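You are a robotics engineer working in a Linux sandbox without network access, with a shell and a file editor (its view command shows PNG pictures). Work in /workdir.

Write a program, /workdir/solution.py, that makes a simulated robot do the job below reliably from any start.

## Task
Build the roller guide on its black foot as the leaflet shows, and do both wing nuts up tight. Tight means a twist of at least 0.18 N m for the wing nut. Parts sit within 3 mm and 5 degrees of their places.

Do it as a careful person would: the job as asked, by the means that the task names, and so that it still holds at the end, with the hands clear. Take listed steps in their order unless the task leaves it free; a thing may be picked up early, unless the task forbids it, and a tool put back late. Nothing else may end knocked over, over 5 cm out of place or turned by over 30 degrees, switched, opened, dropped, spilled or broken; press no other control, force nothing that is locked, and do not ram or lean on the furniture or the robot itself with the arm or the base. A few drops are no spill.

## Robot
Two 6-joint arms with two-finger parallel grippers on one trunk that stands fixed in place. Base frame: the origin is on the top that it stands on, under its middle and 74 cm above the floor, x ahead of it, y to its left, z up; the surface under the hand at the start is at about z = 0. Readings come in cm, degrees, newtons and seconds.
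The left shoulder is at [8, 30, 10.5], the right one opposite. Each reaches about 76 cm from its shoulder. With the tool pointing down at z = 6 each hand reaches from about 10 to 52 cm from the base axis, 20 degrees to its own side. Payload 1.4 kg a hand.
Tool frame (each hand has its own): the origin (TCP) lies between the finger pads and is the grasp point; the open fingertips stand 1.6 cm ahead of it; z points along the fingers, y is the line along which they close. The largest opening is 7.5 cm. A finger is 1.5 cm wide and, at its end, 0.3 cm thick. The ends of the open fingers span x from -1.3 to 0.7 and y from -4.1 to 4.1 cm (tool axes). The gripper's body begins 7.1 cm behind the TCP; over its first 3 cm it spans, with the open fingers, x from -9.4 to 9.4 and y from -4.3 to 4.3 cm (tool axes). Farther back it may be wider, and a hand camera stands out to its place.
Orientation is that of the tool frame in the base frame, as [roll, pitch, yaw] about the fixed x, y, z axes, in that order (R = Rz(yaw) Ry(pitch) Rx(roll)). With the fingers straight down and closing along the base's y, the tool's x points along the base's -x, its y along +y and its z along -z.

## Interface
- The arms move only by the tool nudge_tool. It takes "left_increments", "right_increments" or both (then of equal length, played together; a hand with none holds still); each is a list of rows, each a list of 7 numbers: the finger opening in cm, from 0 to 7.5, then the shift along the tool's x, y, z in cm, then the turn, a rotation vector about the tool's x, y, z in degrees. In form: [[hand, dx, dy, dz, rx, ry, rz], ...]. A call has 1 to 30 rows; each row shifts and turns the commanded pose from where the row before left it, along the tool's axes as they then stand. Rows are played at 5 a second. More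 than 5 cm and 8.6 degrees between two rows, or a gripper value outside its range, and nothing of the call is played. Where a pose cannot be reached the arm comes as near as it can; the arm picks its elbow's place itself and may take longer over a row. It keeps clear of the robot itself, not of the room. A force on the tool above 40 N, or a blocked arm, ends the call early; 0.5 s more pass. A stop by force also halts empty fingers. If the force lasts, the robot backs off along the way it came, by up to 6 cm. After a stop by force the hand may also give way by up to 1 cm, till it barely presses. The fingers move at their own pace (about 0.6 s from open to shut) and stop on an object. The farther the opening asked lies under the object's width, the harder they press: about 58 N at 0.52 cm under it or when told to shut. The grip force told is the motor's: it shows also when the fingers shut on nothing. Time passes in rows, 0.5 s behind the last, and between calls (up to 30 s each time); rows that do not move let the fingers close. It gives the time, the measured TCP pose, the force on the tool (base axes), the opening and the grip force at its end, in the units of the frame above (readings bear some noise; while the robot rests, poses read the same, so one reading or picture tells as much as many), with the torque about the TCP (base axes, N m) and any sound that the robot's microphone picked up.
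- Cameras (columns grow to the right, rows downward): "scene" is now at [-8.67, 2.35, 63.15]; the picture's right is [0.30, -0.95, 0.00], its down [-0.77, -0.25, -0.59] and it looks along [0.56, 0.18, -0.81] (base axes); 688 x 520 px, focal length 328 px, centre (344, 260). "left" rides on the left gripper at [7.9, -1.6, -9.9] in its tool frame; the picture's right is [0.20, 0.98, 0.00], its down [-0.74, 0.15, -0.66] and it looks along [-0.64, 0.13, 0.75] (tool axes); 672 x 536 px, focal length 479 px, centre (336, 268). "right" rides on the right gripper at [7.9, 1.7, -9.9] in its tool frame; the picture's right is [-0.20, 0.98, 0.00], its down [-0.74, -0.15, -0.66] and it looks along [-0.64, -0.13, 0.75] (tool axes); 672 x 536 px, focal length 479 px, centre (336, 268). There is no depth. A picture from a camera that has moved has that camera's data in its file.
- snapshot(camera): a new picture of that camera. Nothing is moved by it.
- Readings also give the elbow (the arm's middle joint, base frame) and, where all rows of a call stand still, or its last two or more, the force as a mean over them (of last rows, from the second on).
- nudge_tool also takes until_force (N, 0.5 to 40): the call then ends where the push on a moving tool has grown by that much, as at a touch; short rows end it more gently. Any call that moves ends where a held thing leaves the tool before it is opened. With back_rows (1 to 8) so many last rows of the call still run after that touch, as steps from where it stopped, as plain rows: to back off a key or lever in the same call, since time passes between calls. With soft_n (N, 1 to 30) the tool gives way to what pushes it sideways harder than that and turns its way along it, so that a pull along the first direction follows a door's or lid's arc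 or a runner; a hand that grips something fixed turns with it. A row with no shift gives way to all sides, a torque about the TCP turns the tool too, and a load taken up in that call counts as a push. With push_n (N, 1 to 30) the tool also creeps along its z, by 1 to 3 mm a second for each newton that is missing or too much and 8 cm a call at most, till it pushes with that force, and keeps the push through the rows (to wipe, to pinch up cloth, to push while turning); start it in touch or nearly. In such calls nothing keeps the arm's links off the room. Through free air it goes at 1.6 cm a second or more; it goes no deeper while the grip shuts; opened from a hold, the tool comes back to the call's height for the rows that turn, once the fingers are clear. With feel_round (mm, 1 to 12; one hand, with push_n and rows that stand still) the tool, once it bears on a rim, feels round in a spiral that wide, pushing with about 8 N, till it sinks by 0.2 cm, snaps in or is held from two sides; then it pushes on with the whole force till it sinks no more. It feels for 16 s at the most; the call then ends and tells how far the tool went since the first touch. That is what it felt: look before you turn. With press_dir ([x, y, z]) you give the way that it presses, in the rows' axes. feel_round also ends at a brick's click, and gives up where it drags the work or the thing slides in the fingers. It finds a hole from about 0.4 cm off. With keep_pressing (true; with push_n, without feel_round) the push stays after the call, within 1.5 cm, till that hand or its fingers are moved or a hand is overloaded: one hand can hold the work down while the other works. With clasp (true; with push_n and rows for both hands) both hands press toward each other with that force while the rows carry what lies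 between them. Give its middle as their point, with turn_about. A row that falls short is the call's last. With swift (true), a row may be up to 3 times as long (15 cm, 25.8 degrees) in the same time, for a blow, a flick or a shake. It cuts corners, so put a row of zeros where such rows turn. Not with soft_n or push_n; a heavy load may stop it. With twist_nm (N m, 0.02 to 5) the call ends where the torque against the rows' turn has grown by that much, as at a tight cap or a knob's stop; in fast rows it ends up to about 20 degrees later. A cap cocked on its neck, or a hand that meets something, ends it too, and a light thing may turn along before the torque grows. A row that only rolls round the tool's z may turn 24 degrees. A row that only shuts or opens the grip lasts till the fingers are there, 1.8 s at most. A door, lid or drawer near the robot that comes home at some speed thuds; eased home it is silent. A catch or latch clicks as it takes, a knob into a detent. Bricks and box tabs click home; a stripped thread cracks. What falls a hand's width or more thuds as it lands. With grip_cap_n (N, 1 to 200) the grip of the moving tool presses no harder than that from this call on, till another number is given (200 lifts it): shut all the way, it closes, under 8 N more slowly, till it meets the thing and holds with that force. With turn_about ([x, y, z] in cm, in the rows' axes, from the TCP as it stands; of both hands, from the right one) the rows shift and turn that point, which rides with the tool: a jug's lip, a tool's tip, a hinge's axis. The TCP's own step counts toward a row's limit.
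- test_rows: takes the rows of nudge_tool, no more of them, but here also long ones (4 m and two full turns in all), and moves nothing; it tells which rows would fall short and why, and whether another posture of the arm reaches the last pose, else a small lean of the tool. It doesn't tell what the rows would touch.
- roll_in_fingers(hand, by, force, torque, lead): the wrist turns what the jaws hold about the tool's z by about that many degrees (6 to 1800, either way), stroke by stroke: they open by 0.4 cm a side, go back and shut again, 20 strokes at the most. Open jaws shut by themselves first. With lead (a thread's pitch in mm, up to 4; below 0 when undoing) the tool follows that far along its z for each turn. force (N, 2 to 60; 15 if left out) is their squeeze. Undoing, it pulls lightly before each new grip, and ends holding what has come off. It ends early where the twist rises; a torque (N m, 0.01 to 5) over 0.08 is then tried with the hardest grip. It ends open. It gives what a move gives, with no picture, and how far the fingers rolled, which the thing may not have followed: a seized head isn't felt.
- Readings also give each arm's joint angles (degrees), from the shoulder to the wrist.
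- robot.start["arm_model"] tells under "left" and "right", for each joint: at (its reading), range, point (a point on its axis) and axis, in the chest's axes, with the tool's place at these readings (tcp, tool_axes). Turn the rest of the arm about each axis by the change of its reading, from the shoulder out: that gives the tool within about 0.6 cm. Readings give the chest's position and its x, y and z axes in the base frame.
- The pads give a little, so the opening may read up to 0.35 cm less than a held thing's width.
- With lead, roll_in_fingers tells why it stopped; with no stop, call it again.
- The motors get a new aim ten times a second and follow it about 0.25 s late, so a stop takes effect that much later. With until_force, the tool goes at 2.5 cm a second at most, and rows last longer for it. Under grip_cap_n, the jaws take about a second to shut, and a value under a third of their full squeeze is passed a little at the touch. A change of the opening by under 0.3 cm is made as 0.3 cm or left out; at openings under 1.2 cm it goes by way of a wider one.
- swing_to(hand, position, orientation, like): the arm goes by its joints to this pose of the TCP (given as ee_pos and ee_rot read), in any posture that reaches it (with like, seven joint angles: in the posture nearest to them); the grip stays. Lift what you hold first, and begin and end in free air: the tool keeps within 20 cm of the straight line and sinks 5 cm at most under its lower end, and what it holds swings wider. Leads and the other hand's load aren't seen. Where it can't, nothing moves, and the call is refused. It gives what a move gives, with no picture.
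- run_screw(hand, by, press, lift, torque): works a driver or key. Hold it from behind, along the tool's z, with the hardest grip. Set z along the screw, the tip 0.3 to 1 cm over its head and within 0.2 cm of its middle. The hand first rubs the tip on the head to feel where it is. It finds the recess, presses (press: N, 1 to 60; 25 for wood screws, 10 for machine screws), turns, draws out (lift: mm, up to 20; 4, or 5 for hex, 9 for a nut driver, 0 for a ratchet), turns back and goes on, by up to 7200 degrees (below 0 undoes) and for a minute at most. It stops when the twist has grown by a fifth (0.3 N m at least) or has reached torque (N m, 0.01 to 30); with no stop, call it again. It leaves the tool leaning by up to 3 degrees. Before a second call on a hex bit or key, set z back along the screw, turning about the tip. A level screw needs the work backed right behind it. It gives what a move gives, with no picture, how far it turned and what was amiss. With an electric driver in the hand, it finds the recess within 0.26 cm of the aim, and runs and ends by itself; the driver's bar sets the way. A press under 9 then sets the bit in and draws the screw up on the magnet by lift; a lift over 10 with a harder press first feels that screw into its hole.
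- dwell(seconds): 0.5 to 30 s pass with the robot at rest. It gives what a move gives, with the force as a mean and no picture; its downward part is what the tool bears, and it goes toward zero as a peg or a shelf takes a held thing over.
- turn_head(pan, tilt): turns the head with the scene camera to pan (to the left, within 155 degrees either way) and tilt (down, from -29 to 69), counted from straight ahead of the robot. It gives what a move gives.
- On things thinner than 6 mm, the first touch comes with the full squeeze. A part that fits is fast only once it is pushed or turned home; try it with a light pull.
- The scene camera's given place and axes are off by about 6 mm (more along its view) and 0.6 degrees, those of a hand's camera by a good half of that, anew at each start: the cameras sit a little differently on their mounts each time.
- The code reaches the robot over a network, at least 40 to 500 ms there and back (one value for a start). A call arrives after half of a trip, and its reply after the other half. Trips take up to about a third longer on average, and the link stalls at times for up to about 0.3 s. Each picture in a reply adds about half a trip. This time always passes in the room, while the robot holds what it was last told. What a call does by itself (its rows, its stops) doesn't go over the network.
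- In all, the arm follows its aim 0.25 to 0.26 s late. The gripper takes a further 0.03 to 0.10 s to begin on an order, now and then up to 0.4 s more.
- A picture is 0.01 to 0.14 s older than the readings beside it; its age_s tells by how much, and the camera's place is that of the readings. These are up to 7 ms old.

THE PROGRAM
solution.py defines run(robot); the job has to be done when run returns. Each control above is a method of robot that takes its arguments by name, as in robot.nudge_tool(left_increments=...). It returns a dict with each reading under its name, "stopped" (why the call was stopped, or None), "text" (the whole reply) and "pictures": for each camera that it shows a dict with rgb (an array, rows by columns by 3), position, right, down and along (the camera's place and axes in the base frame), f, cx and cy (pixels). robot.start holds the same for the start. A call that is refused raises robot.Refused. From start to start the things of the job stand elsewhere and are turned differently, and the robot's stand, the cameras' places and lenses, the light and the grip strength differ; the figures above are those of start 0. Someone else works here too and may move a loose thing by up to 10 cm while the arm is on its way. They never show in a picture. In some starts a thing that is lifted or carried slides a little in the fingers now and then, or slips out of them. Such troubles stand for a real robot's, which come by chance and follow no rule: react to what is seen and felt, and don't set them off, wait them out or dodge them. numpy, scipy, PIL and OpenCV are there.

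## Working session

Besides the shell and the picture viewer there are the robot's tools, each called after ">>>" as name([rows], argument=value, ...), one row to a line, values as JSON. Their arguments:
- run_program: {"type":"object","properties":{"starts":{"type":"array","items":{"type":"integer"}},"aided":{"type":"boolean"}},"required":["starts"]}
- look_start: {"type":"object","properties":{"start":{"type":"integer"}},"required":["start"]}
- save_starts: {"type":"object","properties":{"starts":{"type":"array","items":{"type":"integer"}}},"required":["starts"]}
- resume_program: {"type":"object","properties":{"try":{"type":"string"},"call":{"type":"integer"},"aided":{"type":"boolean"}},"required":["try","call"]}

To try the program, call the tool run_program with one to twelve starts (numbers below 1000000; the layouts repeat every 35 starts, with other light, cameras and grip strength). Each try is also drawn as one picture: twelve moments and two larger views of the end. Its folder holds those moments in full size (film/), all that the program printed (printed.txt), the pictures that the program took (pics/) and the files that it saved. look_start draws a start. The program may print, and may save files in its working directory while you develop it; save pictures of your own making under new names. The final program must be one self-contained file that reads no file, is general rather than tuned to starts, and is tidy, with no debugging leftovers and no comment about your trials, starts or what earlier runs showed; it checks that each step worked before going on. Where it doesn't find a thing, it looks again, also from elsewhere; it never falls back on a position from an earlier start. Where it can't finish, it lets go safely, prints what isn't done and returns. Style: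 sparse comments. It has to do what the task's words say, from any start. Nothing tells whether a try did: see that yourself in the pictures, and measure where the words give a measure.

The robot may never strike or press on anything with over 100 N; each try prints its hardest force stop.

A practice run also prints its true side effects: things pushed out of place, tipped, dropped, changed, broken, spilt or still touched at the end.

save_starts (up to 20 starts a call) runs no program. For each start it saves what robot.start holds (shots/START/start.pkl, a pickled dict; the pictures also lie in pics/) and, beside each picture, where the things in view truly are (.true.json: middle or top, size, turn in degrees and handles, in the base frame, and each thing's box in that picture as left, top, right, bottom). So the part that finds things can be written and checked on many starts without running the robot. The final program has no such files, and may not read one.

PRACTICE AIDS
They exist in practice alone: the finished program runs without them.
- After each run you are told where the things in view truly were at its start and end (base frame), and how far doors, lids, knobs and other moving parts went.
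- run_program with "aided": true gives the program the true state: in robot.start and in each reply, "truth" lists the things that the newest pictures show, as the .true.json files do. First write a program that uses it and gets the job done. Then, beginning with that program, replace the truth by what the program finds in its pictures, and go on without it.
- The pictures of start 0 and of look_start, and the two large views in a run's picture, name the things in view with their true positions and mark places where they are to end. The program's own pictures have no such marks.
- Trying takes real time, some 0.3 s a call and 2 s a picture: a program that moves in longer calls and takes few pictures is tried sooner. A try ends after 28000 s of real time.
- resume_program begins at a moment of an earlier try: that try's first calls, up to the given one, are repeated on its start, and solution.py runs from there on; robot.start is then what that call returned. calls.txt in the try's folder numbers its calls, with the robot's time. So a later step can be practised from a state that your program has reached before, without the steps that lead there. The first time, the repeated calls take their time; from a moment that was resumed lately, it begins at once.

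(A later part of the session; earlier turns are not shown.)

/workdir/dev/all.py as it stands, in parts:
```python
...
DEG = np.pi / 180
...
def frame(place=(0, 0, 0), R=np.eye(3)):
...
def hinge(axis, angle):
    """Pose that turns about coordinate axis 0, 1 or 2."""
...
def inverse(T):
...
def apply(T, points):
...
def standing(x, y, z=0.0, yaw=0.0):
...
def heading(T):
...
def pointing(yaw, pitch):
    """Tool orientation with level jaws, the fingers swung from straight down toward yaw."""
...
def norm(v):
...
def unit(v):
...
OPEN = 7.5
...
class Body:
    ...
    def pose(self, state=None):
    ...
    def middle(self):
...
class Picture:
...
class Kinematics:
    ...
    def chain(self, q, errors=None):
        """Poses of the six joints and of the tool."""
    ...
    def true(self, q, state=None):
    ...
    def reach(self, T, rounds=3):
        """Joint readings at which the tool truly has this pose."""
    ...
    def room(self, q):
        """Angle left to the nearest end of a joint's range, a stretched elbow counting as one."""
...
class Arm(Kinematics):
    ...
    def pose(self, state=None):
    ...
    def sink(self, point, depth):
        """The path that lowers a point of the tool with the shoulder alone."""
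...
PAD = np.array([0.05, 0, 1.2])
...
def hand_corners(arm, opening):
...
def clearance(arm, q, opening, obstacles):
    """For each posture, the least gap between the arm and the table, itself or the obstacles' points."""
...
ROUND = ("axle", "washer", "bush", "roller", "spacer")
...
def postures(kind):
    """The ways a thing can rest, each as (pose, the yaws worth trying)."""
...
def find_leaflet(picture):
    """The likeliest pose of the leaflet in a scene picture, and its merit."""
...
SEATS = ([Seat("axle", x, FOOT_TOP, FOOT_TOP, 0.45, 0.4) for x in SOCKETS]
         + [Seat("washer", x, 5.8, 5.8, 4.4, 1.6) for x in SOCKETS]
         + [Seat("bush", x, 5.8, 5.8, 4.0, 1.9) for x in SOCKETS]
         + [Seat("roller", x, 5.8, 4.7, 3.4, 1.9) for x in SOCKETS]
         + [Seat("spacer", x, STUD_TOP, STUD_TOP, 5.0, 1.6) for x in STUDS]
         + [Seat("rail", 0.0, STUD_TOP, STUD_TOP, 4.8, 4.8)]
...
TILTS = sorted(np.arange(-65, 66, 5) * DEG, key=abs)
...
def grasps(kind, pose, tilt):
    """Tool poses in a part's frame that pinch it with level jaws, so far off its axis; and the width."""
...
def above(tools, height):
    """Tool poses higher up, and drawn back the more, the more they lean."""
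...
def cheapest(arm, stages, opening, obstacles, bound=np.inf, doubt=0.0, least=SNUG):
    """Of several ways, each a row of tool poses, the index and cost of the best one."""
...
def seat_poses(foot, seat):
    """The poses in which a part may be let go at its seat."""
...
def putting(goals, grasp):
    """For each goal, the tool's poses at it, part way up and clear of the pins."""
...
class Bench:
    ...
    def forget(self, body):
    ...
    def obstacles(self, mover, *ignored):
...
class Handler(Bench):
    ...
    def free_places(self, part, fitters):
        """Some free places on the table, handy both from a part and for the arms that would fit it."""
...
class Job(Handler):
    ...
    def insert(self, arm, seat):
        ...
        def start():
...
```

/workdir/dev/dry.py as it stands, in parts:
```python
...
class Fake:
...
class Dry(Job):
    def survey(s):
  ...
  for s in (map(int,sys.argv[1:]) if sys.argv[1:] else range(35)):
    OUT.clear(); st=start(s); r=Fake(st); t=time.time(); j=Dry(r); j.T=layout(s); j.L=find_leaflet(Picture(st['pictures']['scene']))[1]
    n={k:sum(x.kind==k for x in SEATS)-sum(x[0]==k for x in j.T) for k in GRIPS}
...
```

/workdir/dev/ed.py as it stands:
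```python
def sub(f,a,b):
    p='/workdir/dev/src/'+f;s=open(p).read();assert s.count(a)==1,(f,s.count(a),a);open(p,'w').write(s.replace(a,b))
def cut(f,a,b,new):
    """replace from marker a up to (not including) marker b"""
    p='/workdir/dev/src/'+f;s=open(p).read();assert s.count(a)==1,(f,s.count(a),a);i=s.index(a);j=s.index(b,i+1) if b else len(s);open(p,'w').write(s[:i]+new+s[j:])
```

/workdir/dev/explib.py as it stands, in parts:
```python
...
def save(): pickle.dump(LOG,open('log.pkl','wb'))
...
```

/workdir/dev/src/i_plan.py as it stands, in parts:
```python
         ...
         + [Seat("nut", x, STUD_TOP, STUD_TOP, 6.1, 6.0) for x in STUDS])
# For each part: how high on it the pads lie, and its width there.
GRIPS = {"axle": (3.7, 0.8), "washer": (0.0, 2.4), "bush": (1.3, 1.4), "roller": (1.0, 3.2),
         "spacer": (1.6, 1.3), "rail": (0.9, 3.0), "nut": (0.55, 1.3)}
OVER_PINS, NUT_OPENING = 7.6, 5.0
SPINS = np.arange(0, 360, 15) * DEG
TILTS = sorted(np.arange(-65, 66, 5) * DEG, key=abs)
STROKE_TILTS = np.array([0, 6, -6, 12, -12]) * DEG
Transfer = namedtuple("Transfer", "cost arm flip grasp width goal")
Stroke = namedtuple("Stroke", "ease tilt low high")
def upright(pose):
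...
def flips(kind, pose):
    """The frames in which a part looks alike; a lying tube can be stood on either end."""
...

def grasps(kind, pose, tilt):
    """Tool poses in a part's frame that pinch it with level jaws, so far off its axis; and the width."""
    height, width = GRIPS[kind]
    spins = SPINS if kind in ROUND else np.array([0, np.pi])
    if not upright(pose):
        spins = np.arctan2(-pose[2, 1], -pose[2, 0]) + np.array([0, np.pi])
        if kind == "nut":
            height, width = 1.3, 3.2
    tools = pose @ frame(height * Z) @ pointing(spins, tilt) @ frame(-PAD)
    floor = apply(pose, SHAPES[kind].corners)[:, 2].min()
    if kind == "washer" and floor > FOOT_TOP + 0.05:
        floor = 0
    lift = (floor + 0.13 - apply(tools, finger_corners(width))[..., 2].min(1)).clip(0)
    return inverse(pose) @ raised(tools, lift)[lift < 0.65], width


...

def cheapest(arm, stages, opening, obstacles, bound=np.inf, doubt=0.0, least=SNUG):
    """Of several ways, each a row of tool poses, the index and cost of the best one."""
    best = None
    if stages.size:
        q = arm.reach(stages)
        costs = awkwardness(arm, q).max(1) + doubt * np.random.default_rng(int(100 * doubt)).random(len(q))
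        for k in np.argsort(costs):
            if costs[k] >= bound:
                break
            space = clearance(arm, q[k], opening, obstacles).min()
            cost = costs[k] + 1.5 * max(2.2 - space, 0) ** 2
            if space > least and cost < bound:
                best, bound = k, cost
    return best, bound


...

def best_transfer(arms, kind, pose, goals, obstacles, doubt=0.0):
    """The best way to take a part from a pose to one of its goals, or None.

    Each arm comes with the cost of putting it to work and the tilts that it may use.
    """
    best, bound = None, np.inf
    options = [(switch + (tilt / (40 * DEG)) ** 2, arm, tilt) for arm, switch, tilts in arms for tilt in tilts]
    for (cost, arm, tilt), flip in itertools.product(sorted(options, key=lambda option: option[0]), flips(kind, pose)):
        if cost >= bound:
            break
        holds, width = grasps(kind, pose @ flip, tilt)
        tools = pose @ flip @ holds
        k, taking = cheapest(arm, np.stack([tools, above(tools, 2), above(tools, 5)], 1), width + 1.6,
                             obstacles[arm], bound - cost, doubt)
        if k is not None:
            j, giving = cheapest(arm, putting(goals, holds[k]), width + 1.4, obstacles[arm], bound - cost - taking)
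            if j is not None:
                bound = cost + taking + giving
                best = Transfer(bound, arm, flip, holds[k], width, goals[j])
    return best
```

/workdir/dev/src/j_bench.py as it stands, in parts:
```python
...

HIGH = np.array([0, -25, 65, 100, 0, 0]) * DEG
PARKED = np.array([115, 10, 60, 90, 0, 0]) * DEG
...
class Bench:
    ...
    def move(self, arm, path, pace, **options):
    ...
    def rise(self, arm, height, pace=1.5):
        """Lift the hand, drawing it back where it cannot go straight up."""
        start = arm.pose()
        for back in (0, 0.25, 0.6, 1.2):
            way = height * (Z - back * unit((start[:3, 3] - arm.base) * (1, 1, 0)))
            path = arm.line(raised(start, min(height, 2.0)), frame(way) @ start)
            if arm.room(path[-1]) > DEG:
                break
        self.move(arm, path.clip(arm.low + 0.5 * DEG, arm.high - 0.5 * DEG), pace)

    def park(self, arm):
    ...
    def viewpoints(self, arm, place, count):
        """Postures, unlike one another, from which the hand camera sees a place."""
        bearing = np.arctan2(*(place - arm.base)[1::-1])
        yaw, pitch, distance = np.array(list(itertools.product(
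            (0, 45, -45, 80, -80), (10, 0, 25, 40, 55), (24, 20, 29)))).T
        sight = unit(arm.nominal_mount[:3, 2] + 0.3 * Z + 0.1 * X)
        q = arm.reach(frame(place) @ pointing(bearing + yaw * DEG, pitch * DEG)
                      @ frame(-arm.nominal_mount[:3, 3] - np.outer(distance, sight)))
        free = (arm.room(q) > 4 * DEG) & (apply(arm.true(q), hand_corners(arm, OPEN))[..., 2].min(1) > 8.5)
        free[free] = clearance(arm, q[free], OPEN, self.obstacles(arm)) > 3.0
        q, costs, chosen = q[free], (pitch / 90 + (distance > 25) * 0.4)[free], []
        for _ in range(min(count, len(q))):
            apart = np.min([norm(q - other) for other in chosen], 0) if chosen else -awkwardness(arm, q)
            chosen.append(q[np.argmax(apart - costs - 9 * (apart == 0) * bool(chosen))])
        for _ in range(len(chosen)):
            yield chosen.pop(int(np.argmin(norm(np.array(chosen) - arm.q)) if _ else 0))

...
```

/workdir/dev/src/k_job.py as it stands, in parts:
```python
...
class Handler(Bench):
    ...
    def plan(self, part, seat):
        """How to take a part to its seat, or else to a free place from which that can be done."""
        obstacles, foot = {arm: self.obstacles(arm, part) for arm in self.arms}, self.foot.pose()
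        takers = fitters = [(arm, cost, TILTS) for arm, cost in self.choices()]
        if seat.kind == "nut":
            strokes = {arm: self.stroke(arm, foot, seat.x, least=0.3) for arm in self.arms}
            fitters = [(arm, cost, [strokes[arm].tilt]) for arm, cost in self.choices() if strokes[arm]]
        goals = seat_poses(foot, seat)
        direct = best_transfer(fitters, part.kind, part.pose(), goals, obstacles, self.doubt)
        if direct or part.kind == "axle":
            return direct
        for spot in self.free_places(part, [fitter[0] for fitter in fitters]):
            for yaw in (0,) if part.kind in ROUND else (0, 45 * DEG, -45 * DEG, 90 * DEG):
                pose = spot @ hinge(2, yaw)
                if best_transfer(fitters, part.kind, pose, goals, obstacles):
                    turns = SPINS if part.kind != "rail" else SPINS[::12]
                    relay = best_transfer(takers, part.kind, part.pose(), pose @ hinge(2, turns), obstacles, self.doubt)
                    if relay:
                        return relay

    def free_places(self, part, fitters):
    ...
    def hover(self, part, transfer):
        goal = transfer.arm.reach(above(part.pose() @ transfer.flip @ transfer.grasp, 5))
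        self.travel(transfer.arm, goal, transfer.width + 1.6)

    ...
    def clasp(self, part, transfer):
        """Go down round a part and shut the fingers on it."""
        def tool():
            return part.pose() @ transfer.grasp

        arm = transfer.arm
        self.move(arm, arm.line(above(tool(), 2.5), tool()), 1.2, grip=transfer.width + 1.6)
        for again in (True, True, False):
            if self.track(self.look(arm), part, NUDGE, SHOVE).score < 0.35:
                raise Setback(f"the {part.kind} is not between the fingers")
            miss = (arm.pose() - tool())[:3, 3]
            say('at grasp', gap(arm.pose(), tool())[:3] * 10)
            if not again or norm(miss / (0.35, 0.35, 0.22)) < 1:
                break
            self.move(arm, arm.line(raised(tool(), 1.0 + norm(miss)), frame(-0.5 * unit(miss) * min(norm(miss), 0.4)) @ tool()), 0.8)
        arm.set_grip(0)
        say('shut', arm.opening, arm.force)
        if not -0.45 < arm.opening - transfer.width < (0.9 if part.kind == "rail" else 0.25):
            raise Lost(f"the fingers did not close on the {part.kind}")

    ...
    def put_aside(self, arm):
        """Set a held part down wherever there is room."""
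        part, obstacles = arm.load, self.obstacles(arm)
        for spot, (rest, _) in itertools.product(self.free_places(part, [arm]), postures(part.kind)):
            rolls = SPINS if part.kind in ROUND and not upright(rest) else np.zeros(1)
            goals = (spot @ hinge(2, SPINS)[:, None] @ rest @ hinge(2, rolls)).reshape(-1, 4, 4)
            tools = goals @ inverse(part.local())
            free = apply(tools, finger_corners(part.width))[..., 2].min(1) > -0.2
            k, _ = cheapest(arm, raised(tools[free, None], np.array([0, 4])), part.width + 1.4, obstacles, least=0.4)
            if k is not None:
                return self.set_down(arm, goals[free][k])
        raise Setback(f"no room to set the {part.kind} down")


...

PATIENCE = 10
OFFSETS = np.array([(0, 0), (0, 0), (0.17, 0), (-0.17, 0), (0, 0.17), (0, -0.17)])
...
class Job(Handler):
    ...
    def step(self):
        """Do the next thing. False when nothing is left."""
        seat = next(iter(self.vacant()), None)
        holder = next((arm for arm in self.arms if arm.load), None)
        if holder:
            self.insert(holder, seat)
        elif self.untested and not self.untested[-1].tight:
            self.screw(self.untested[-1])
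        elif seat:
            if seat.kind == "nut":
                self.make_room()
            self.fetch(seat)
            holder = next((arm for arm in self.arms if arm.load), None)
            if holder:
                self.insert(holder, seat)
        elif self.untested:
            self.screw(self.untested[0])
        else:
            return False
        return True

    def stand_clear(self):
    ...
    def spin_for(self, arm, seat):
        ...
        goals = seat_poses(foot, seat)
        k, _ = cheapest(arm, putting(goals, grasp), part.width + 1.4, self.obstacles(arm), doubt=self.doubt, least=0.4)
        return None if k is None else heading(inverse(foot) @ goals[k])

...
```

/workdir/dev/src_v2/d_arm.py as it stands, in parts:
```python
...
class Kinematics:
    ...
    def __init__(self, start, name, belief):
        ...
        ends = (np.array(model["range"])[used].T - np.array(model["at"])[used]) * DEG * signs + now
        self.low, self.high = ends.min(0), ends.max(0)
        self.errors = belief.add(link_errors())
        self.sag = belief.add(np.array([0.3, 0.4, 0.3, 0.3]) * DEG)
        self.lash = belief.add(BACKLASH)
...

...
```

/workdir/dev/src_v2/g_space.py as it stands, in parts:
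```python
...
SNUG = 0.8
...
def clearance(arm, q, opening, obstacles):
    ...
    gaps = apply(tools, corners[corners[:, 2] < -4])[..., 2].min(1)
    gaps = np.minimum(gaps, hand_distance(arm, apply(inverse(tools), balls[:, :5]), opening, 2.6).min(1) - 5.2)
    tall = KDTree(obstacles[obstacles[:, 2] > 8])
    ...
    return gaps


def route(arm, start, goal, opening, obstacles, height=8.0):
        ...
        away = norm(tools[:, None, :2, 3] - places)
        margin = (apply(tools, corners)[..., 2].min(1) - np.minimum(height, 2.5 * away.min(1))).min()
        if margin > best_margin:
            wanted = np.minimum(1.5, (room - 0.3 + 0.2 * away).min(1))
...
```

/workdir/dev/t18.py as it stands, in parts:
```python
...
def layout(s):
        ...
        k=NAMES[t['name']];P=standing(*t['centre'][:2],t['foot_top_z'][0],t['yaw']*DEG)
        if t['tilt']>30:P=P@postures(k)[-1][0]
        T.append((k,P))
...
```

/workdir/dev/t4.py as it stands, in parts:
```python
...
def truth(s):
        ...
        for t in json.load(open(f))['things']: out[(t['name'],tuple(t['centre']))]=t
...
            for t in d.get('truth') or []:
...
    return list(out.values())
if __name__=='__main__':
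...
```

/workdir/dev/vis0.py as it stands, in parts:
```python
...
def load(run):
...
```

```bash
cd /workdir; python - <<'E'
p='dev/t4.py';s=open(p).read()
s=s.replace("    return list(out.values())","""    for f in glob.glob(f'runs/018_start{s}/log.pkl'):
        for d in pickle.load(open(f,'rb')):
            for t in d.get('truth') or []:
                if all(k[0]!=t['name'] or norm(np.subtract(k[1],t['centre']))>1 for k in out): out[(t['name'],tuple(t['centre']))]=t
    return list(out.values())""")
open(p,'w').write(s)
E
cat > dev/t28.py <<'E'
import sys; sys.path.insert(0,'dev')
from dry import *
for s in map(int,sys.argv[1:]):
    st=start(s); j=Dry(Fake(st)); j.T=layout(s); j.L=find_leaflet(Picture(st['pictures']['scene']))[1]; j.survey()
    print(s,'leaflet',j.L[:2,3],heading(j.L)/DEG,[(b.kind,*b.middle()[:2].round(1).tolist()) for b in j.bodies if b.kind in('axle','foot')])
    for part in [b for b in j.bodies if b.kind=='axle']:
        a=min(j.arms,key=lambda a:norm(part.middle()-a.base)); ob=j.obstacles(a,part); print(' r',norm((part.middle()-a.base)[:2]))
        for tilt in (45,50,55,60,65):
            holds,w=grasps('axle',part.pose(),tilt*DEG); tools=part.pose()@holds
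            q=a.reach(np.stack([tools,above(tools,2),above(tools,5)],1)); rm=a.room(q).min(1); k=rm.argmax()
            print('   ',tilt,'room %.1f'%(rm[k]/DEG),(q[k,0]/DEG).round(),clearance(a,q[k],w+1.6,ob).round(1),cheapest(a,putting(seat_poses(j.foot.pose(),SEATS[1]),holds[k]),w+1.4,ob))
E
python dev/t28.py 0 32 10
```

```text
0 leaflet [55.15  2.7 ] -44.974999999999994 [('foot', 40.3, 23.3), ('axle', 75.5, 34.0), ('axle', 72.0, 31.2), ('axle', 68.6, 28.3)]
 r 69.62385008027063
    45 room -10.0 [ 11.  76.   0. 105.  45.  92.] [0.1 0.6 1.4] (np.int64(4), np.float64(0.02948977920280493))
    50 room -10.0 [ 12.  77.   0. 106.  50.  93.] [-0.9  0.5  1. ] (np.int64(4), np.float64(0.03400091227483881))
    55 room 0.3 [ 2. 68. 18. 39. -7. -5.] [0.8 2.2 4.3] (np.int64(22), np.float64(0.33595850411954364))
    60 room 23.6 [ 2. 61. 35. 24. -7. -4.] [0.2 1.6 4.3] (None, inf)
    65 room 35.8 [ 2. 57. 46. 12. -8. -4.] [-1.2  0.7  3.5] (None, inf)
 r 66.0205460443944
    45 room -10.0 [  9.  75.   0. 104.  45.  89.] [-0.6  0.3  2. ] (np.int64(4), np.float64(0.029489779202806262))
    50 room 17.7 [ 2. 58. 33. 39.  6.  5.] [1.  1.9 3.9] (np.int64(23), np.float64(0.03400091227483735))
    55 room 33.2 [ 2. 53. 46. 26.  6.  4.] [1.  1.8 3.9] (np.int64(23), np.float64(0.33595850411955924))
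    60 room 44.1 [ 3. 50. 56. 14.  7.  4.] [0.2 1.7 3.9] (None, inf)
    65 room 52.7 [ 3. 48. 63.  4.  7.  3.] [-1.2  0.8  3.8] (None, inf)
 r 62.63362116307821
    45 room 25.6 [-1. 52. 42. 41.  3.  3.] [1.7 3.1 5.2] (np.int64(23), np.float64(0.029489779202810384))
    50 room 39.3 [-1. 47. 53. 29.  3.  3.] [1.6 3.1 5.2] (np.int64(23), np.float64(0.03400091227483295))
    55 room 49.8 [-1. 44. 63. 18.  3.  2.] [1.6 2.6 5.2] (np.int64(23), np.float64(0.33595850411955797))
    60 room 58.4 [-1. 42. 70.  8.  4.  2.] [0.2 2.2 5.2] (None, inf)
    65 room 65.7 [-1. 41. 77. -2.  4.  2.] [-1.2  0.8  3.6] (None, inf)
32 leaflet [59.05   1.725] -45.325 [('foot', 36.9, 30.7)]
10 leaflet [ 46.675 -12.75 ] -43.225 [('foot', 19.6, 10.4), ('axle', 53.7, 14.0), ('axle', 50.0, 11.4), ('axle', 46.3, 8.9)]
 r 50.321407969173514
    45 room 68.9 [-17.  23.  89.  23.   6.   7.] [1.6 2.2 3.2] (np.int64(22), np.float64(0.02394372274558642))
    50 room 66.2 [-13.  23.  92.  18.  21.  19.] [1.2 2.9 3.2] (np.int64(23), np.float64(0.3916594371601756))
    55 room 63.3 [-25.  22.  98.   9. -24. -18.] [0.8 2.2 4.3] (np.int64(19), np.float64(0.5603699551682128))
    60 room 57.9 [-26.  21. 103.  -1. -26. -16.] [0.2 2.  4.2] (None, inf)
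    65 room 53.1 [-27.  21. 108. -11. -28. -14.] [-1.2  0.8  2.7] (None, inf)
 r 47.77907596427541
    45 room 67.0 [-19.  19.  94.  24.  16.  16.] [1.6 2.8 3.3] (np.int64(23), np.float64(0.0239437227455877))
    50 room 61.9 [-30.  19.  97.  19. -26. -24.] [0.9 2.4 4.3] (np.int64(20), np.float64(0.3916594371601756))
    55 room 58.5 [-31.  18. 103.  10. -28. -22.] [-0.4  1.4  4.3] (np.int64(19), np.float64(0.5603699551682128))
    60 room 53.4 [-32.  17. 108.   0. -31. -20.] [-1.  0.  3.] (None, inf)
    65 room 48.7 [-33.  18. 113. -10. -33. -18.] [-1.2 -1.   1.5] (None, inf)
 r 45.49841865383895
    45 room 63.4 [-21.  17.  97.  27.  24.  27.] [1.7 3.1 3.7] (np.int64(0), np.float64(0.023943722745587058))
    50 room 58.8 [-20.  15. 102.  19.  27.  25.] [1.2 2.9 3.7] (np.int64(0), np.float64(0.3916594371601865))
    55 room 54.1 [-38.  15. 106.  12. -33. -27.] [-0.4  1.5  4.5] (np.int64(19), np.float64(0.5603699551682128))
    60 room 50.2 [-39.  14. 111.   3. -36. -25.] [-1.1  0.4  3.4] (None, inf)
    65 room 45.7 [-40.  15. 116.  -7. -39. -22.] [-1.2 -0.8  2.2] (None, inf)
```

```bash
cd /workdir/dev; python - <<'E'
from ed import *
cut('i_plan.py','# For each part: how high','OVER_PINS, NUT','''# For each part: how high on it the pads lie, how much higher for a leaning hand, and its width there.
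GRIPS = {"axle": (3.7, 1.0, 0.8), "washer": (0.0, 0, 2.4), "bush": (1.3, 0.9, 1.4), "roller": (1.0, 0.9, 3.2),
         "spacer": (1.6, 1.0, 1.3), "rail": (0.9, 0, 3.0), "nut": (0.55, 0, 1.3)}
''')
sub('i_plan.py','''    height, width = GRIPS[kind]
''','''    height, higher, width = GRIPS[kind]
    height += higher * np.clip(abs(tilt) / (20 * DEG) - 1.75, 0, 1) * upright(pose)
''')
sub('i_plan.py','TILTS = sorted(np.arange(-65, 66, 5) * DEG, key=abs)','TILTS = np.r_[-65:45:5, 45:66:2.5] * DEG')
sub('k_job.py','''            for yaw in (0,) if part.kind in ROUND else (0, 45 * DEG, -45 * DEG, 90 * DEG):
                pose = spot @ hinge(2, yaw)
                if best_transfer(fitters, part.kind, pose, goals, obstacles):
                    turns = SPINS if part.kind != "rail" else SPINS[::12]
                    relay = best_transfer(takers, part.kind, part.pose(), pose @ hinge(2, turns), obstacles, self.doubt)
                    if relay:
                        return relay
''','''            yaws, twins = ([0], SPINS) if part.kind in ROUND else (SPINS[:12:2], SPINS[::12])
            poses = [pose @ hinge(2, twins) for pose in spot @ hinge(2, yaws)
                     if best_transfer(fitters, part.kind, pose, goals, obstacles, bound=3.0)]
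            relay = poses and best_transfer(takers, part.kind, part.pose(), np.concatenate(poses), obstacles, self.doubt)
            if relay:
                return relay
''')
sub('i_plan.py','def best_transfer(arms, kind, pose, goals, obstacles, doubt=0.0):','def best_transfer(arms, kind, pose, goals, obstacles, doubt=0.0, bound=np.inf):')
sub('i_plan.py','''    best, bound = None, np.inf
    options''','''    best = None
    options''')
sub('k_job.py','bound=3.0)]','bound=5.5)]')
sub('j_bench.py','(0, 45, -45, 80, -80), (10, 0, 25, 40, 55), (24, 20, 29)','(0, 45, -45, 80, -80), (10, 0, 25, 40, 55, -15, -30), (24, 20, 29)')
sub('j_bench.py','(pitch / 90 + (distance > 25) * 0.4)','(np.abs(pitch) / 90 + (distance > 25) * 0.4 + (pitch < 0) * 0.5)')
E
cd ..; python - <<'E'
import sys; sys.path.insert(0,'dev')
from dry import *
for s in (21,17,14,4,28):
    st=start(s); j=Dry(Fake(st)); j.T=layout(s); j.L=find_leaflet(Picture(st['pictures']['scene']))[1]; j.survey()
    print(s,j.foot.middle(),len(list(j.viewpoints(j.arms[0],j.foot.middle()*(1,1,.5),70))))
E
(timeout 570 python dev/dry.py 0 7 10 > /tmp/da.txt 2>&1 &  timeout 570 python dev/dry.py 16 21 28 > /tmp/db.txt 2>&1; wait); sort -n /tmp/da.txt /tmp/db.txt | cut -c1-260
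```

```text
21 [18.9  22.6   3.35] 2
17 [12.6  10.    3.35] 4
14 [22.1  17.7   3.35] 10
4 [29.5  25.    3.35] 18
28 [49.7  14.1   3.35] 12
0 | done | 21s sim 1033 calls 447 pics 166 relays 1
7 | done | 26s sim 1137 calls 475 pics 177 relays 2 | SHORT [-43. -59. -85.  94. -82.  39.] 0.00 | SHORT [-42. -63. -84.  94. -83.  45.] 0.00 | SHORT [-42. -66. -84.  94. -85.  51.] 0.00 | SETBACK the right arm was stopped: hand out of reach
10 | FAIL no rail was seen | 70s sim 452 calls 180 pics 115 relays 0 | SETBACK no way to take the rail | SETBACK no rail was seen
16 | done | 22s sim 1116 calls 465 pics 173 relays 1
21 | FAIL no axle was seen | 7s sim 176 calls 40 pics 18 relays 0 | SETBACK the foot is not where it was seen | SETBACK no axle was seen
28 | done | 21s sim 1102 calls 475 pics 180 relays 2 | slide [49.7 14.1] [40.69 18.58] -30.00 left cost 0.7 tilt 15
```

```bash
cd /workdir; grep -B12 -m1 SHORT /tmp/dry7.txt | cut -c1-150; grep -m3 -B3 "no way" /tmp/dry10.txt | cut -c1-150; python - <<'E'
import sys; sys.path.insert(0,'dev')
from dry import *
s=10;st=start(s); j=Dry(Fake(st)); j.T=layout(s); j.L=find_leaflet(Picture(st['pictures']['scene']))[1]; j.survey()
print([(b.kind,*b.middle()[:2].round().tolist(),round(heading(b.pose())/DEG)) for b in j.bodies if b.kind in('rail','foot','nut','stand')])
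for s in (21,):
    st=start(s); j=Dry(Fake(st)); j.T=layout(s); j.L=find_leaflet(Picture(st['pictures']['scene']))[1]; j.survey(); arm=j.arms[0]; place=j.foot.middle()*(1,1,.5)
    bearing = np.arctan2(*(place - arm.base)[1::-1])
    for distance in (18,22,27):
      for pitch in (-45,-30,-15,0,15,30):
        yaw=np.array([-110,-80,-45,0,45,80,110])
        sight = unit(arm.nominal_mount[:3, 2] + 0.3 * Z + 0.1 * X)
        q = arm.reach(frame(place) @ pointing(bearing + yaw * DEG, pitch * DEG) @ frame(-arm.nominal_mount[:3, 3] - distance*sight))
        print(distance,pitch,(arm.room(q)/DEG).round(),apply(arm.true(q), hand_corners(arm, OPEN))[..., 2].min().round(),clearance(arm, q, OPEN, j.obstacles(arm)).round())
E
```

```text
   gentle 0.00 0.00 0.00 0.00 0.00 0.00 0.00 0.00 0.00 0.00 0.00 0.00 [0 0 0]
stroke 10.0 z 6.00 from 181.52 w 1.25 pad [-0.005 -0.009  6.793]
   gentle 0.00 0.00 0.00 0.00 0.00 0.00 0.00 0.00 0.00 0.00 0.00 0.00 [0 0 0]
stroke 11.0 z 5.95 from 182.27 w 1.25 pad [-0.008 -0.01   6.793]
   gentle 0.00 0.00 0.00 0.00 0.00 0.00 0.00 0.00 0.00 0.00 0.00 0.00 [0 0 0]
stroke 12.0 z 5.90 from 183.04 w 1.25 pad [-0.009 -0.016  6.794]
   tight 0.60 (0.0) [0 0 0]
plan nut [9.8  0.9  0.85] right cost 3.3 tilt 30 goal [10.5  2.5  0. ]
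replan right cost 2.5 tilt 30 goal [10.5  2.5  0. ]
at grasp [ 0.351  0.027 -0.076]
shut 1.20 [0 0 0]
in hand [-0.374  0.001  0.121  0.014  0.109 -0.006]
SHORT [-43. -59. -85.  94. -82.  39.] 0.00
   miss [ 0.  0. 50. -0. -0.]
plan rail [ 23.2 -32.7   0.6] none
replan none
SETBACK no way to take the rail
plan rail [ 23.2 -32.7   0.6] none
replan none
SETBACK no way to take the rail
plan rail [ 23.2 -32.7   0.6] none
replan none
SETBACK no way to take the rail
[('foot', 20.0, 10.0, -146), ('rail', 23.0, -33.0, 166), ('nut', 23.0, 1.0, -95), ('nut', -9.0, -12.0, 58), ('stand', 50.0, 11.0, -146)]
18 -45 [16.  9.  1. -4.  1.  9. 16.] 4.0 [-1.  1.  3.  1.  1.  1. -0.]
18 -30 [17. 13.  8.  5.  8. 14. 17.] 5.0 [0. 1. 2. 1. 3. 1. 1.]
18 -15 [17. 17. 15. 14. 15. 17. 18.] 6.0 [1. 1. 2. 2. 2. 1. 2.]
18 0 [15. 18. 20. 21. 20. 19. 16.] 6.0 [ 1.  2.  2. -0.  2.  2.  1.]
18 15 [-0. 16. 22. 26. 23. 17.  1.] 6.0 [ 1.  1. -0. -2. -0.  2.  2.]
18 30 [-20.   5.  19.  25.  20.   6. -18.] 5.0 [ 0.  1. -2. -2. -1.  1.  1.]
22 -45 [  4.  -1.  -8. -13.  -8.  -1.   6.] 8.0 [-2.  2.  3.  3.  3.  3.  0.]
22 -30 [ 5.  3. -1. -4. -1.  4.  8.] 9.0 [1. 2. 2. 3. 4. 2. 2.]
22 -15 [7. 7. 5. 5. 6. 8. 9.] 10.0 [1. 2. 2. 2. 3. 2. 2.]
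22 0 [ 7.  9. 10. 11. 11. 10.  9.] 10.0 [2. 2. 2. 0. 2. 3. 2.]
22 15 [-9.  7. 11. 15. 13.  9. -6.] 9.0 [ 2.  1. -0. -1. -0.  3.  3.]
22 30 [-27.  -7.   5.  15.   8.  -4. -24.] 7.0 [ 1.  1. -3. -2. -2.  2.  1.]
27 -45 [ -9. -13. -20. -24. -20. -12.  -7.] 12.0 [-3.  2.  4.  6.  4.  3.  1.]
27 -30 [ -7.  -9. -12. -15. -12.  -7.  -4.] 14.0 [1. 2. 4. 5. 4. 3. 3.]
27 -15 [-4. -5. -6. -7. -5. -2. -0.] 15.0 [2. 2. 2. 3. 3. 4. 4.]
27 0 [-2. -2. -2. -1.  0.  1.  1.] 14.0 [ 2.  3. -0.  1.  1.  5.  4.]
27 15 [-19.  -4.  -2.   2.   1.  -1. -13.] 12.0 [ 1.  2. -2. -0.  1.  5.  3.]
27 30 [-34. -20. -10. -23.  -4. -14. -29.] 10.0 [-1.  1. -2. -4.  1.  1.  1.]
```

```bash
cd /workdir/dev; python - <<'E'
from ed import *
sub('d_arm.py','''        self.low, self.high = ends.min(0), ends.max(0)
''','''        self.low, self.high = ends.min(0), ends.max(0)
        self.low[4], self.high[4] = -78 * DEG, 78 * DEG
''')
sub('j_bench.py','''            if arm.room(path[-1]) > DEG:
                break
        self.move(arm, path.clip(arm.low + 0.5 * DEG, arm.high - 0.5 * DEG), pace)
''','''            if arm.room(path).min() > min(arm.room(arm.q), 2 * DEG) - DEG:
                break
        else:
            path = arm.sink(PAD, -height)
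        self.move(arm, path, pace)
''')
sub('j_bench.py','''        free[free] = clearance(arm, q[free], OPEN, self.obstacles(arm)) > 3.0
        q, costs, chosen = q[free], (np.abs(pitch) / 90 + (distance > 25) * 0.4 + (pitch < 0) * 0.5)[free], []
''','''        space = np.zeros(len(q))
        space[free] = clearance(arm, q[free], OPEN, self.obstacles(arm))
        costs = np.abs(pitch) / 90 + (distance > 25) * 0.4 + (pitch < 0) * 0.5 + 2 * (3.2 - space).clip(0)
        q, costs, chosen = q[space > 1.6], costs[space > 1.6], []
''')
sub('j_bench.py','np.argmax(apart - costs - 9 * (apart == 0) * bool(chosen))','np.argmax(apart - costs - 99 * (apart == 0) * bool(chosen))')
E
cd ..; python - <<'E'
import sys; sys.path.insert(0,'dev')
from dry import *
s=10;st=start(s); j=Dry(Fake(st)); j.T=layout(s); j.L=find_leaflet(Picture(st['pictures']['scene']))[1]; j.survey()
part=[b for b in j.bodies if b.kind=='rail'][0]; a=j.arms[1]; ob=j.obstacles(a,part)
for tilt in (-40,-30,-20,-10,0,10,20):
    holds,w=grasps('rail',part.pose(),tilt*DEG); tools=part.pose()@holds
    q=a.reach(np.stack([tools,above(tools,2),above(tools,5)],1))
    for k in range(len(q)):
        if a.room(q[k]).min()>-.1: print(tilt,(a.room(q[k])/DEG).round(),(q[k,0]/DEG).round(),clearance(a,q[k],w+1.6,ob).round(1))
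print(a.low/DEG,a.high/DEG)
E
```

```text
-40 [ 8.  4. -2.] [-11.  34.  93.  93.  -2.   2.] [-4.2 -4.2 -3.9]
-30 [16. 11.  4.] [-11.  24.  99.  86.  -1.   3.] [-4.5 -4.3 -4.4]
-20 [23. 18. 11.] [-11.  14. 107.  79.  -1.   3.] [-3.7 -3.8 -3.7]
-10 [30. 25. 18.] [-10.   4. 114.  72.  -1.   4.] [-2.2 -1.7 -0.6]
0 [37. 31. 24.] [-10.  -7. 121.  65.   0.   4.] [1.  0.4 1.5]
10 [32. 36. 30.] [ -9. -18. 129.  59.   1.   5.] [-0.4 -0.1  0.1]
20 [25. 28. 35.] [ -8. -30. 137.  53.   2.   5.] [-0.9 -0.8 -0.5]
[-147.992  -88.006  -11.75   -74.249  -78.    -117.995] [173.008 117.994 161.25  101.751  78.    118.005]
```

```bash
cd /workdir/dev; python - <<'E'
from ed import *
sub('i_plan.py','def grasps(kind, pose, tilt):','def grasps(kind, pose, tilt, along):')
sub('i_plan.py','tools = pose @ frame(height * Z) @ pointing','tools = pose @ frame((along, 0, height)) @ pointing')
cut('i_plan.py','    options = [(switch','        tools = pose @ flip @ holds','''    options = [(switch + (tilt / (40 * DEG)) ** 2 + abs(along) / 3, arm, tilt, along)
               for arm, switch, tilts in arms for tilt in tilts for along in ((0, 3, -3) if kind == "rail" else (0,))]
    options.sort(key=lambda option: option[0])
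    for (cost, arm, tilt, along), flip in itertools.product(options, flips(kind, pose)):
        if cost >= bound:
            break
        holds, width = grasps(kind, pose @ flip, tilt, along)
''')
E
cd ..; (timeout 570 python dev/dry.py 10 7 > /tmp/da.txt 2>&1 &  timeout 570 python dev/dry.py 21 17 28 > /tmp/db.txt 2>&1; wait); sort -n /tmp/da.txt /tmp/db.txt | cut -c1-260; grep -E "plan (rail|nut)" /tmp/dry10.txt /tmp/dry21.txt | cut -c1-120
```

```text
7 | done | 24s sim 1031 calls 447 pics 166 relays 1 | route margin -0.46
10 | FAIL no rail was seen | 99s sim 452 calls 180 pics 115 relays 0 | SETBACK no way to take the rail | SETBACK no rail was seen
17 | done | 22s sim 1146 calls 474 pics 172 relays 0 | slide [12.6 10. ] [16.032  7.506] 0.00 right cost 0.1 tilt 1
21 | FAIL no bush was seen | 70s sim 256 calls 100 pics 62 relays 0 | SETBACK no way to take the bush | SETBACK no bush was seen
28 | done | 24s sim 1102 calls 475 pics 180 relays 2 | slide [49.7 14.1] [40.69 18.58] -30.00 left cost 0.7 tilt 15
/tmp/dry10.txt:plan rail [ 23.2 -32.7   0.6] none
/tmp/dry10.txt:plan rail [ 23.2 -32.7   0.6] none
/tmp/dry10.txt:plan rail [ 23.2 -32.7   0.6] none
```

```bash
cd /workdir; cat > dev/t29.py <<'E'
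import sys; sys.path.insert(0,'dev')
from dry import *
s=10;st=start(s); j=Dry(Fake(st)); j.T=layout(s); j.L=find_leaflet(Picture(st['pictures']['scene']))[1]; j.survey()
for b in list(j.bodies):
    if b.kind in ROUND: j.forget(b)
part=[b for b in j.bodies if b.kind=='rail'][0]; a=j.arms[1]; ob=j.obstacles(a,part)
for tilt in (-5,0,5,10):
  for al in (-3,-5):
    holds,w=grasps('rail',part.pose(),tilt*DEG,al); tools=part.pose()@holds
    q=a.reach(np.stack([tools,above(tools,2),above(tools,5)],1))
    for k in range(len(q)):
        if a.room(q[k]).min()>-.1: print(tilt,al,(a.room(q[k])/DEG).round(),clearance(a,q[k],w+1.6,ob).round(1))
print([(p[:2,3].round(),round(heading(p)/DEG)) for p in j.free_places(part,j.arms)])
goals=seat_poses(j.foot.pose(),SEATS[-3]); O={a:j.obstacles(a,part) for a in j.arms}
for p in j.free_places(part,j.arms):
    print([ (lambda t:t and '%s%.1f'%(t.arm.name[0],t.cost))(best_transfer([(a,0,TILTS) for a in j.arms],'rail',p@hinge(2,y),goals,O)) for y in SPINS[:12:3]],[ (lambda t:t and '%s%.1f'%(t.arm.name[0],t.cost))(best_transfer([(a,0,TILTS) for a in j.arms],'rail',part.pose(),p@hinge(2,y+SPINS[::12]),O)) for y in SPINS[:12:3]])
s=21;st=start(s); j=Dry(Fake(st)); j.T=layout(s)
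print([(k,P[:3,3].round(1).tolist(),P[:3,2].round(1).tolist()) for k,P in j.T if k in('bush','stand','axle')],[heading(P)/DEG for k,P in j.T if k=='stand'])
E
python dev/t29.py; grep "plan bush" /tmp/dry21.txt | head -4
```

```text
-5 -3 [33. 28. 21.] [-3.2 -2.6 -1.5]
-5 -5 [32. 28. 21.] [-4.1 -4.3 -3.2]
0 -3 [37. 32. 25.] [-1.6 -0.8  0.4]
0 -5 [37. 32. 25.] [-3.4 -2.7 -1.3]
5 -3 [41. 36. 29.] [0.1 0.9 1.7]
5 -5 [41. 36. 29.] [-1.7 -0.9  0.5]
10 -3 [38. 40. 32.] [0.7 1.2 1.4]
10 -5 [42. 41. 33.] [-0.5  0.3  1.2]
[(array([10., -8.]), -83), (array([ 18., -10.]), -73), (array([36., -5.]), -50), (array([ 23., -15.]), -69), (array([ 26., -15.]), 38), (array([ 30., -10.]), 39), (array([36., -5.]), 40), (array([ 16., -10.]), 65)]
['l1.1', 'r1.1', 'r0.8', 'r0.2'] [None, None, None, None]
['r0.3', 'l0.6', 'r0.3', 'r0.2'] [None, None, None, None]
['l0.6', 'r0.3', 'r0.2', 'r0.3'] [None, None, None, None]
['r0.5', 'r0.5', 'r0.2', 'r0.2'] [None, None, None, None]
['r0.2', 'r0.3', 'r0.7', 'r0.3'] [None, None, None, None]
['r0.2', 'r0.3', 'l0.6', 'r0.3'] [None, None, None, None]
['r0.2', 'r0.3', 'l0.6', 'r0.3'] [None, None, None, None]
['r0.2', 'r0.3', 'l0.6', 'r0.3'] [None, None, None, None]
[('axle', [44.7, 34.2, 0.4], [0.0, 0.0, 1.0]), ('axle', [45.1, 29.7, 0.4], [0.0, 0.0, 1.0]), ('bush', [40.9, 28.2, 0.5], [0.1, 1.0, 0.0]), ('axle', [45.4, 25.2, 0.4], [0.0, 0.0, 1.0]), ('bush', [35.1, 29.2, 0.8], [0.0, 0.0, 1.0]), ('bush', [16.0, 38.1, 0.0], [0.0, 0.0, 1.0]), ('stand', [45.1, 29.7, 0.0], [0.0, 0.0, 1.0])] [np.float64(-86.0)]
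plan bush [16.  38.1  1.4] left cost 0.9 tilt 10 goal [19.026 19.002  4.   ]
plan bush [35.1 29.2  2.2] left cost 0.5 tilt 0 goal [18.9 22.6  4. ]
plan bush [41.1 29.6  0.5] none
plan bush [41.1 29.6  0.5] none
```

```bash
cd /workdir; python - <<'E'
import sys; sys.path.insert(0,'dev')
from t18 import *
print([t for t in truth(21) if t['name']=='bronze bush'][0])
a=rgb('shots/21/pics/000_left.png'); b=rgb('shots/21/pics/000_scene.png')
Image.fromarray(np.hstack([a[:520],b])).save('v.png')
E
```

```text
{'name': 'bronze bush', 'centre': [41.1, 29.6, 0.7], 'size': [1.4, 1.4, 2.8], 'yaw': 82.0, 'tilt': 90, 'foot_top_z': [-0.2, 1.5], 'box': [239, 205, 250, 218]}
```

View /workdir/v.png

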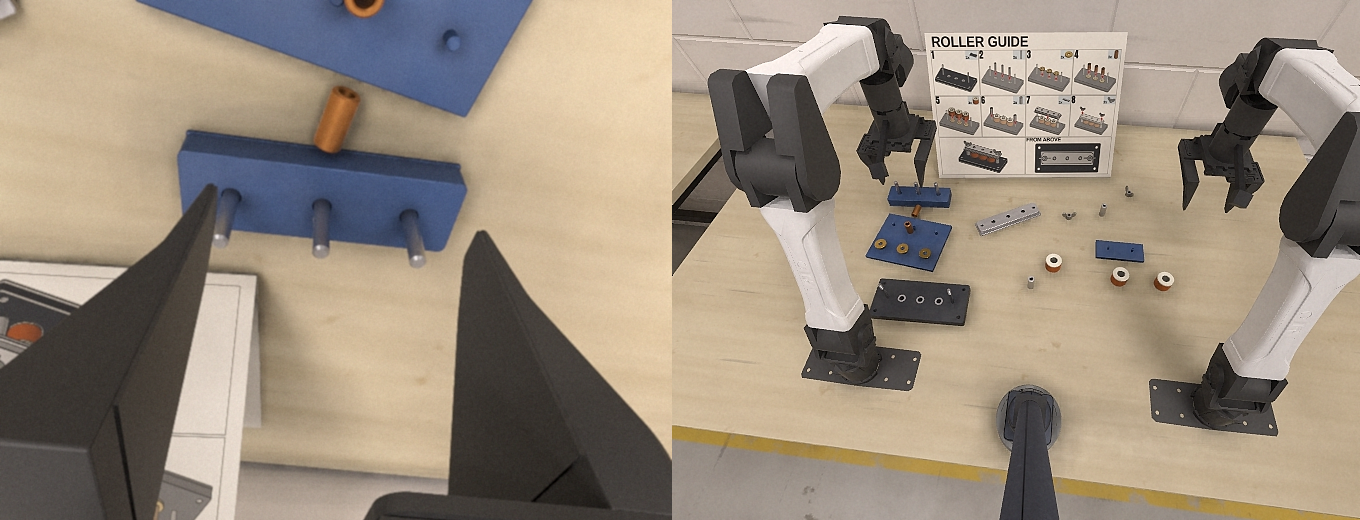

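```bash
cd /workdir/dev; python - <<'E'
from ed import *
p='t18.py';s=open(p).read()
s=s.replace("if t['tilt']>30:P=P@postures(k)[-1][0]","if t['tilt']>30:P=standing(*t['centre'][:2],0,(t['yaw']-90)*DEG)@postures(k)[-1][0]")
s=s.replace("    return T\n","""    w=[P[:3,3] for k,P in T if k=='washer']
    if len(w)==3:
        c=np.mean(w,0);d=w[0]-w[1];F=standing(*c[:2],0,np.arctan2(d[1],d[0]))
        ax=[P[:3,3] for k,P in T if k=='axle'] or [np.array([70,30,0])]
        T.append(('board',min((F@hinge(2,a)@frame((0,3,0)) for a in(0,np.pi)),key=lambda B:norm(B[:3,3]-ax[0])*(-1 if s!=21 else 1)*0+(-norm(B[:3,3]-(6,30,0))))))
    return T
""")
open(p,'w').write(s)
sub('i_plan.py','"cost arm flip grasp width goal"','"cost arm flip grasp width opening goal"')
cut('i_plan.py','    options = [(switch','    return best\n','''    least = max(SNUG - doubt / 3, 0.2)
    options = [(switch + (tilt / (40 * DEG)) ** 2 + abs(along) / 2 + 2 * (play < 1), arm, tilt, along, play)
               for arm, switch, tilts in arms for tilt in tilts for play in (1.6, 0.8)
               for along in ((0, 2, -2) if kind == "rail" else (0,))]
    options.sort(key=lambda option: option[0])
    for (cost, arm, tilt, along, play), flip in itertools.product(options, flips(kind, pose)):
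        if cost >= bound:
            break
        holds, width = grasps(kind, pose @ flip, tilt, along)
        tools = pose @ flip @ holds
        k, taking = cheapest(arm, np.stack([tools, above(tools, 2), above(tools, 5)], 1), width + play,
                             obstacles[arm], least, doubt, bound - cost)
        if k is not None:
            j, giving = cheapest(arm, putting(goals, holds[k]), width + 1.4, obstacles[arm], least, 0,
                                 bound - cost - taking)
            if j is not None:
                bound = cost + taking + giving
                best = Transfer(bound, arm, flip, holds[k], width, width + play, goals[j])
''')
sub('i_plan.py','def cheapest(arm, stages, opening, obstacles, bound=np.inf, doubt=0.0, least=SNUG):\n    """Of several ways, each a row of tool poses, the index and cost of the best one."""',
 'def cheapest(arm, stages, opening, obstacles, least, doubt=0.0, bound=np.inf):\n    """Of several ways, each a row of tool poses, the index and cost of the best. Doubt shuffles them."""')
sub('k_job.py','obstacles, least=0.4)','obstacles, 0.1)')
sub('k_job.py','self.obstacles(arm), doubt=self.doubt, least=0.4)','self.obstacles(arm), 0.1, self.doubt)')
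sub('k_job.py','goal, transfer.width + 1.6)','goal, transfer.opening)')
sub('k_job.py','grip=transfer.width + 1.6)','grip=transfer.opening)')
sub('g_space.py','opening, 2.6).min(1) - 5.2)','opening, 3.0).min(1) - 5.2)')
E
cd ..; (timeout 570 python dev/dry.py 10 0 > /tmp/da.txt 2>&1 &  timeout 570 python dev/dry.py 21 4 > /tmp/db.txt 2>&1; wait); sort -n /tmp/da.txt /tmp/db.txt | cut -c1-260; grep -E "plan (rail|nut|bush)" /tmp/dry10.txt /tmp/dry21.txt | grep -v replan | cut -c1-120
```

```text
0 | done | 25s sim 1029 calls 446 pics 166 relays 1
4 | done | 30s sim 1076 calls 468 pics 173 relays 1
10 | done | 42s sim 1148 calls 471 pics 173 relays 1 | route margin -1.20 | SHORT [-52. -54. -69.  84. -78.  62.] 0.00 | SETBACK the right arm was stopped: hand out of reach | route margin -0.39
21 | done | 42s sim 1157 calls 481 pics 171 relays 1 | slide [18.9 22.6] [20.766 12.159] 0.00 left cost 1.3 tilt 0 
/tmp/dry10.txt:plan bush [26.2 35.   1.4] left cost 0.7 tilt 5 goal [22.585 12.413  4.   ]
/tmp/dry10.txt:plan bush [28.3 -1.1  1.4] left cost 0.5 tilt 0 goal [19.6 10.4  4. ]
/tmp/dry10.txt:plan bush [50.7 29.   1.4] left cost 0.9 tilt 10 goal [16.615  8.387  4.   ]
/tmp/dry10.txt:plan rail [ 23.2 -32.7   0.6] right cost 4.4 tilt 0 goal [10.5 -7.5  0. ]
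/tmp/dry10.txt:plan rail [10.498 -7.502  0.6  ] right cost 0.9 tilt 10 goal [19.6 10.4  4.8]
/tmp/dry10.txt:plan nut [22.7   0.9   0.85] left cost 2.9 tilt 0 goal [24.823 13.923  6.1  ]
/tmp/dry10.txt:plan nut [ -9.   -11.9    0.85] right cost 5.0 tilt 0 goal [14.377  6.877  6.1  ]
/tmp/dry21.txt:plan bush [16.  38.1  1.4] left cost 0.8 tilt 15 goal [19.026 19.002  4.   ]
/tmp/dry21.txt:plan bush [35.1 29.2  2.2] left cost 0.9 tilt 0 goal [18.9 22.6  4. ]
/tmp/dry21.txt:plan bush [41.1 29.6  0.7] left cost 8.2 tilt 50 goal [18.774 26.198  4.   ]
/tmp/dry21.txt:plan rail [41.6  8.6  0.6] left cost 2.6 tilt 5 goal [18.9 22.6  4.8]
/tmp/dry21.txt:plan nut [43.8  -5.    0.85] right cost 4.6 tilt 0 goal [20.997  5.844  6.1  ]
/tmp/dry21.txt:plan nut [ 52.4  -18.8    0.85] right cost 0.4 tilt 25 goal [18. -5.  0.]
/tmp/dry21.txt:plan nut [18.044 -5.03   0.85 ] left cost 2.8 tilt 0 goal [20.558 18.436  6.1  ]
```

```bash
cd /workdir; cat > dev/t30.py <<'E'
import sys; sys.path.insert(0,'dev')
from dry import *
s=10;st=start(s); j=Dry(Fake(st)); j.T=layout(s); j.L=find_leaflet(Picture(st['pictures']['scene']))[1]; j.survey()
a=j.arms[1]; ob=j.obstacles(a)
for H in ([0,-25,65,100,0,0],[0,-35,85,100,0,0],[0,-40,100,95,0,0],[0,-30,100,90,0,0],[0,-45,110,90,0,0]):
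    q=np.tile(np.array(H)*DEG,(8,1)); q[:,0]=np.linspace(70,140,8)*DEG
    T=a.true(q[0]); w=a.chain(q[0])[4][:3,3]
    print(H,'tcp r %.0f z %.0f wrist r %.0f'%(norm((T[:3,3]-a.base)[:2]),T[2,3],norm((w-a.base)[:2])),clearance(a,q,5,ob).round(1))
E
python dev/t30.py; grep -B3 -A3 "route margin" /tmp/dry10.txt | cut -c1-140
```

```text
[0, -25, 65, 100, 0, 0] tcp r 19 z 33 wrist r 12 [5.7 2.8 1.8 2.2 1.9 1.9 5.7 5.7]
[0, -35, 85, 100, 0, 0] tcp r 14 z 25 wrist r 10 [3.6 3.6 3.6 3.6 3.6 3.6 3.6 3.6]
[0, -40, 100, 95, 0, 0] tcp r 13 z 20 wrist r 10 [3.1 3.1 3.1 3.1 3.1 3.1 3.1 3.1]
[0, -30, 100, 90, 0, 0] tcp r 17 z 18 wrist r 15 [2.7 2.7 1.4 1.7 1.4 1.9 2.7 2.7]
[0, -45, 110, 90, 0, 0] tcp r 12 z 16 wrist r 9 [1.3 1.3 1.3 1.3 1.3 1.3 1.3 1.3]
at grasp [ 0.084  0.04  -0.007]
shut 1.20 [0 0 0]
in hand [ 0.087 -0.001 -0.007 -0.007 -0.01  -0.004]
route margin -1.20
SHORT [-52. -54. -69.  84. -78.  62.] 0.00
SETBACK the right arm was stopped: hand out of reach
   miss [ 0. -0. 85. -0.  0.]
--
   wound [0 0 0] [0. 0. 0.]
stroke 8.0 z 6.10 from 180.03 w 1.25 pad [-0.015 -0.001  6.875]
   gentle 0.00 0.00 0.00 0.00 0.00 0.00 0.00 0.00 0.00 0.00 0.00 0.00 [0 0 0]
route margin -0.39
stroke 9.0 z 6.05 from 180.81 w 1.25 pad [-0.011 -0.006  6.832]
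   gentle 0.00 0.00 0.00 0.00 0.00 0.00 0.00 0.00 0.00 0.00 0.00 0.00 [0 0 0]
stroke 10.0 z 6.00 from 181.61 w 1.25 pad [-0.013 -0.001  6.793]
   gentle 0.00 0.00 0.00 0.00 0.00 0.00 0.00 0.00 0.00 0.00 0.00 0.00 [0 0 0]
route margin -0.34
stroke 11.0 z 5.95 from 182.41 w 1.25 pad [-0.011 -0.006  6.784]
   gentle 0.00 0.00 0.00 0.00 0.00 0.00 0.00 0.00 0.00 0.00 0.00 0.00 [0 0 0]
route margin -0.37
stroke 12.0 z 5.90 from 183.21 w 1.25 pad [-0.011 -0.002  6.795]
   tight 0.60 (0.0) [0 0 0]
SHORT [-52. -55. -72.  89. -76.  24.] 0.00
```

```bash
cd /workdir/dev; python - <<'E'
from ed import *
sub('g_space.py','''        margin = (apply(tools, corners)[..., 2].min(1) - np.minimum(height, 2.5 * away.min(1))).min()
''','''        wrists = apply(inverse(arm.chain(path)[0]) @ arm.chain(path)[4], np.zeros((1, 3)))[..., 0]
        margin = (apply(tools, corners)[..., 2].min(1) - np.minimum(height, 2.5 * away.min(1))).min()
        margin -= 99 * (wrists.min() < 5)
''')
sub('j_bench.py','HIGH = np.array([0, -25, 65, 100, 0, 0]) * DEG','HIGH = np.array([0, -32, 78, 99, 0, 0]) * DEG')
E
cd ..; (timeout 570 python dev/dry.py 10 > /tmp/da.txt 2>&1 &  timeout 570 python dev/dry.py 26 7 > /tmp/db.txt 2>&1; wait); sort -n /tmp/da.txt /tmp/db.txt | cut -c1-260; sed -i 's/^PATIENCE = 10/PATIENCE = 5/' dev/src/k_job.py; dev/build.sh
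```

```text
7 | done | 23s sim 1032 calls 447 pics 166 relays 1 | route margin -0.45
10 | done | 42s sim 1138 calls 469 pics 173 relays 1 | route margin -1.37 | route margin -0.38 | route margin -0.34 | route margin -0.36
26 | done | 29s sim 1093 calls 459 pics 172 relays 0 | route margin -0.32 | slide [17.6  8.7] [20.875  7.978] 0.00 right cost 0.1 tilt 1
```

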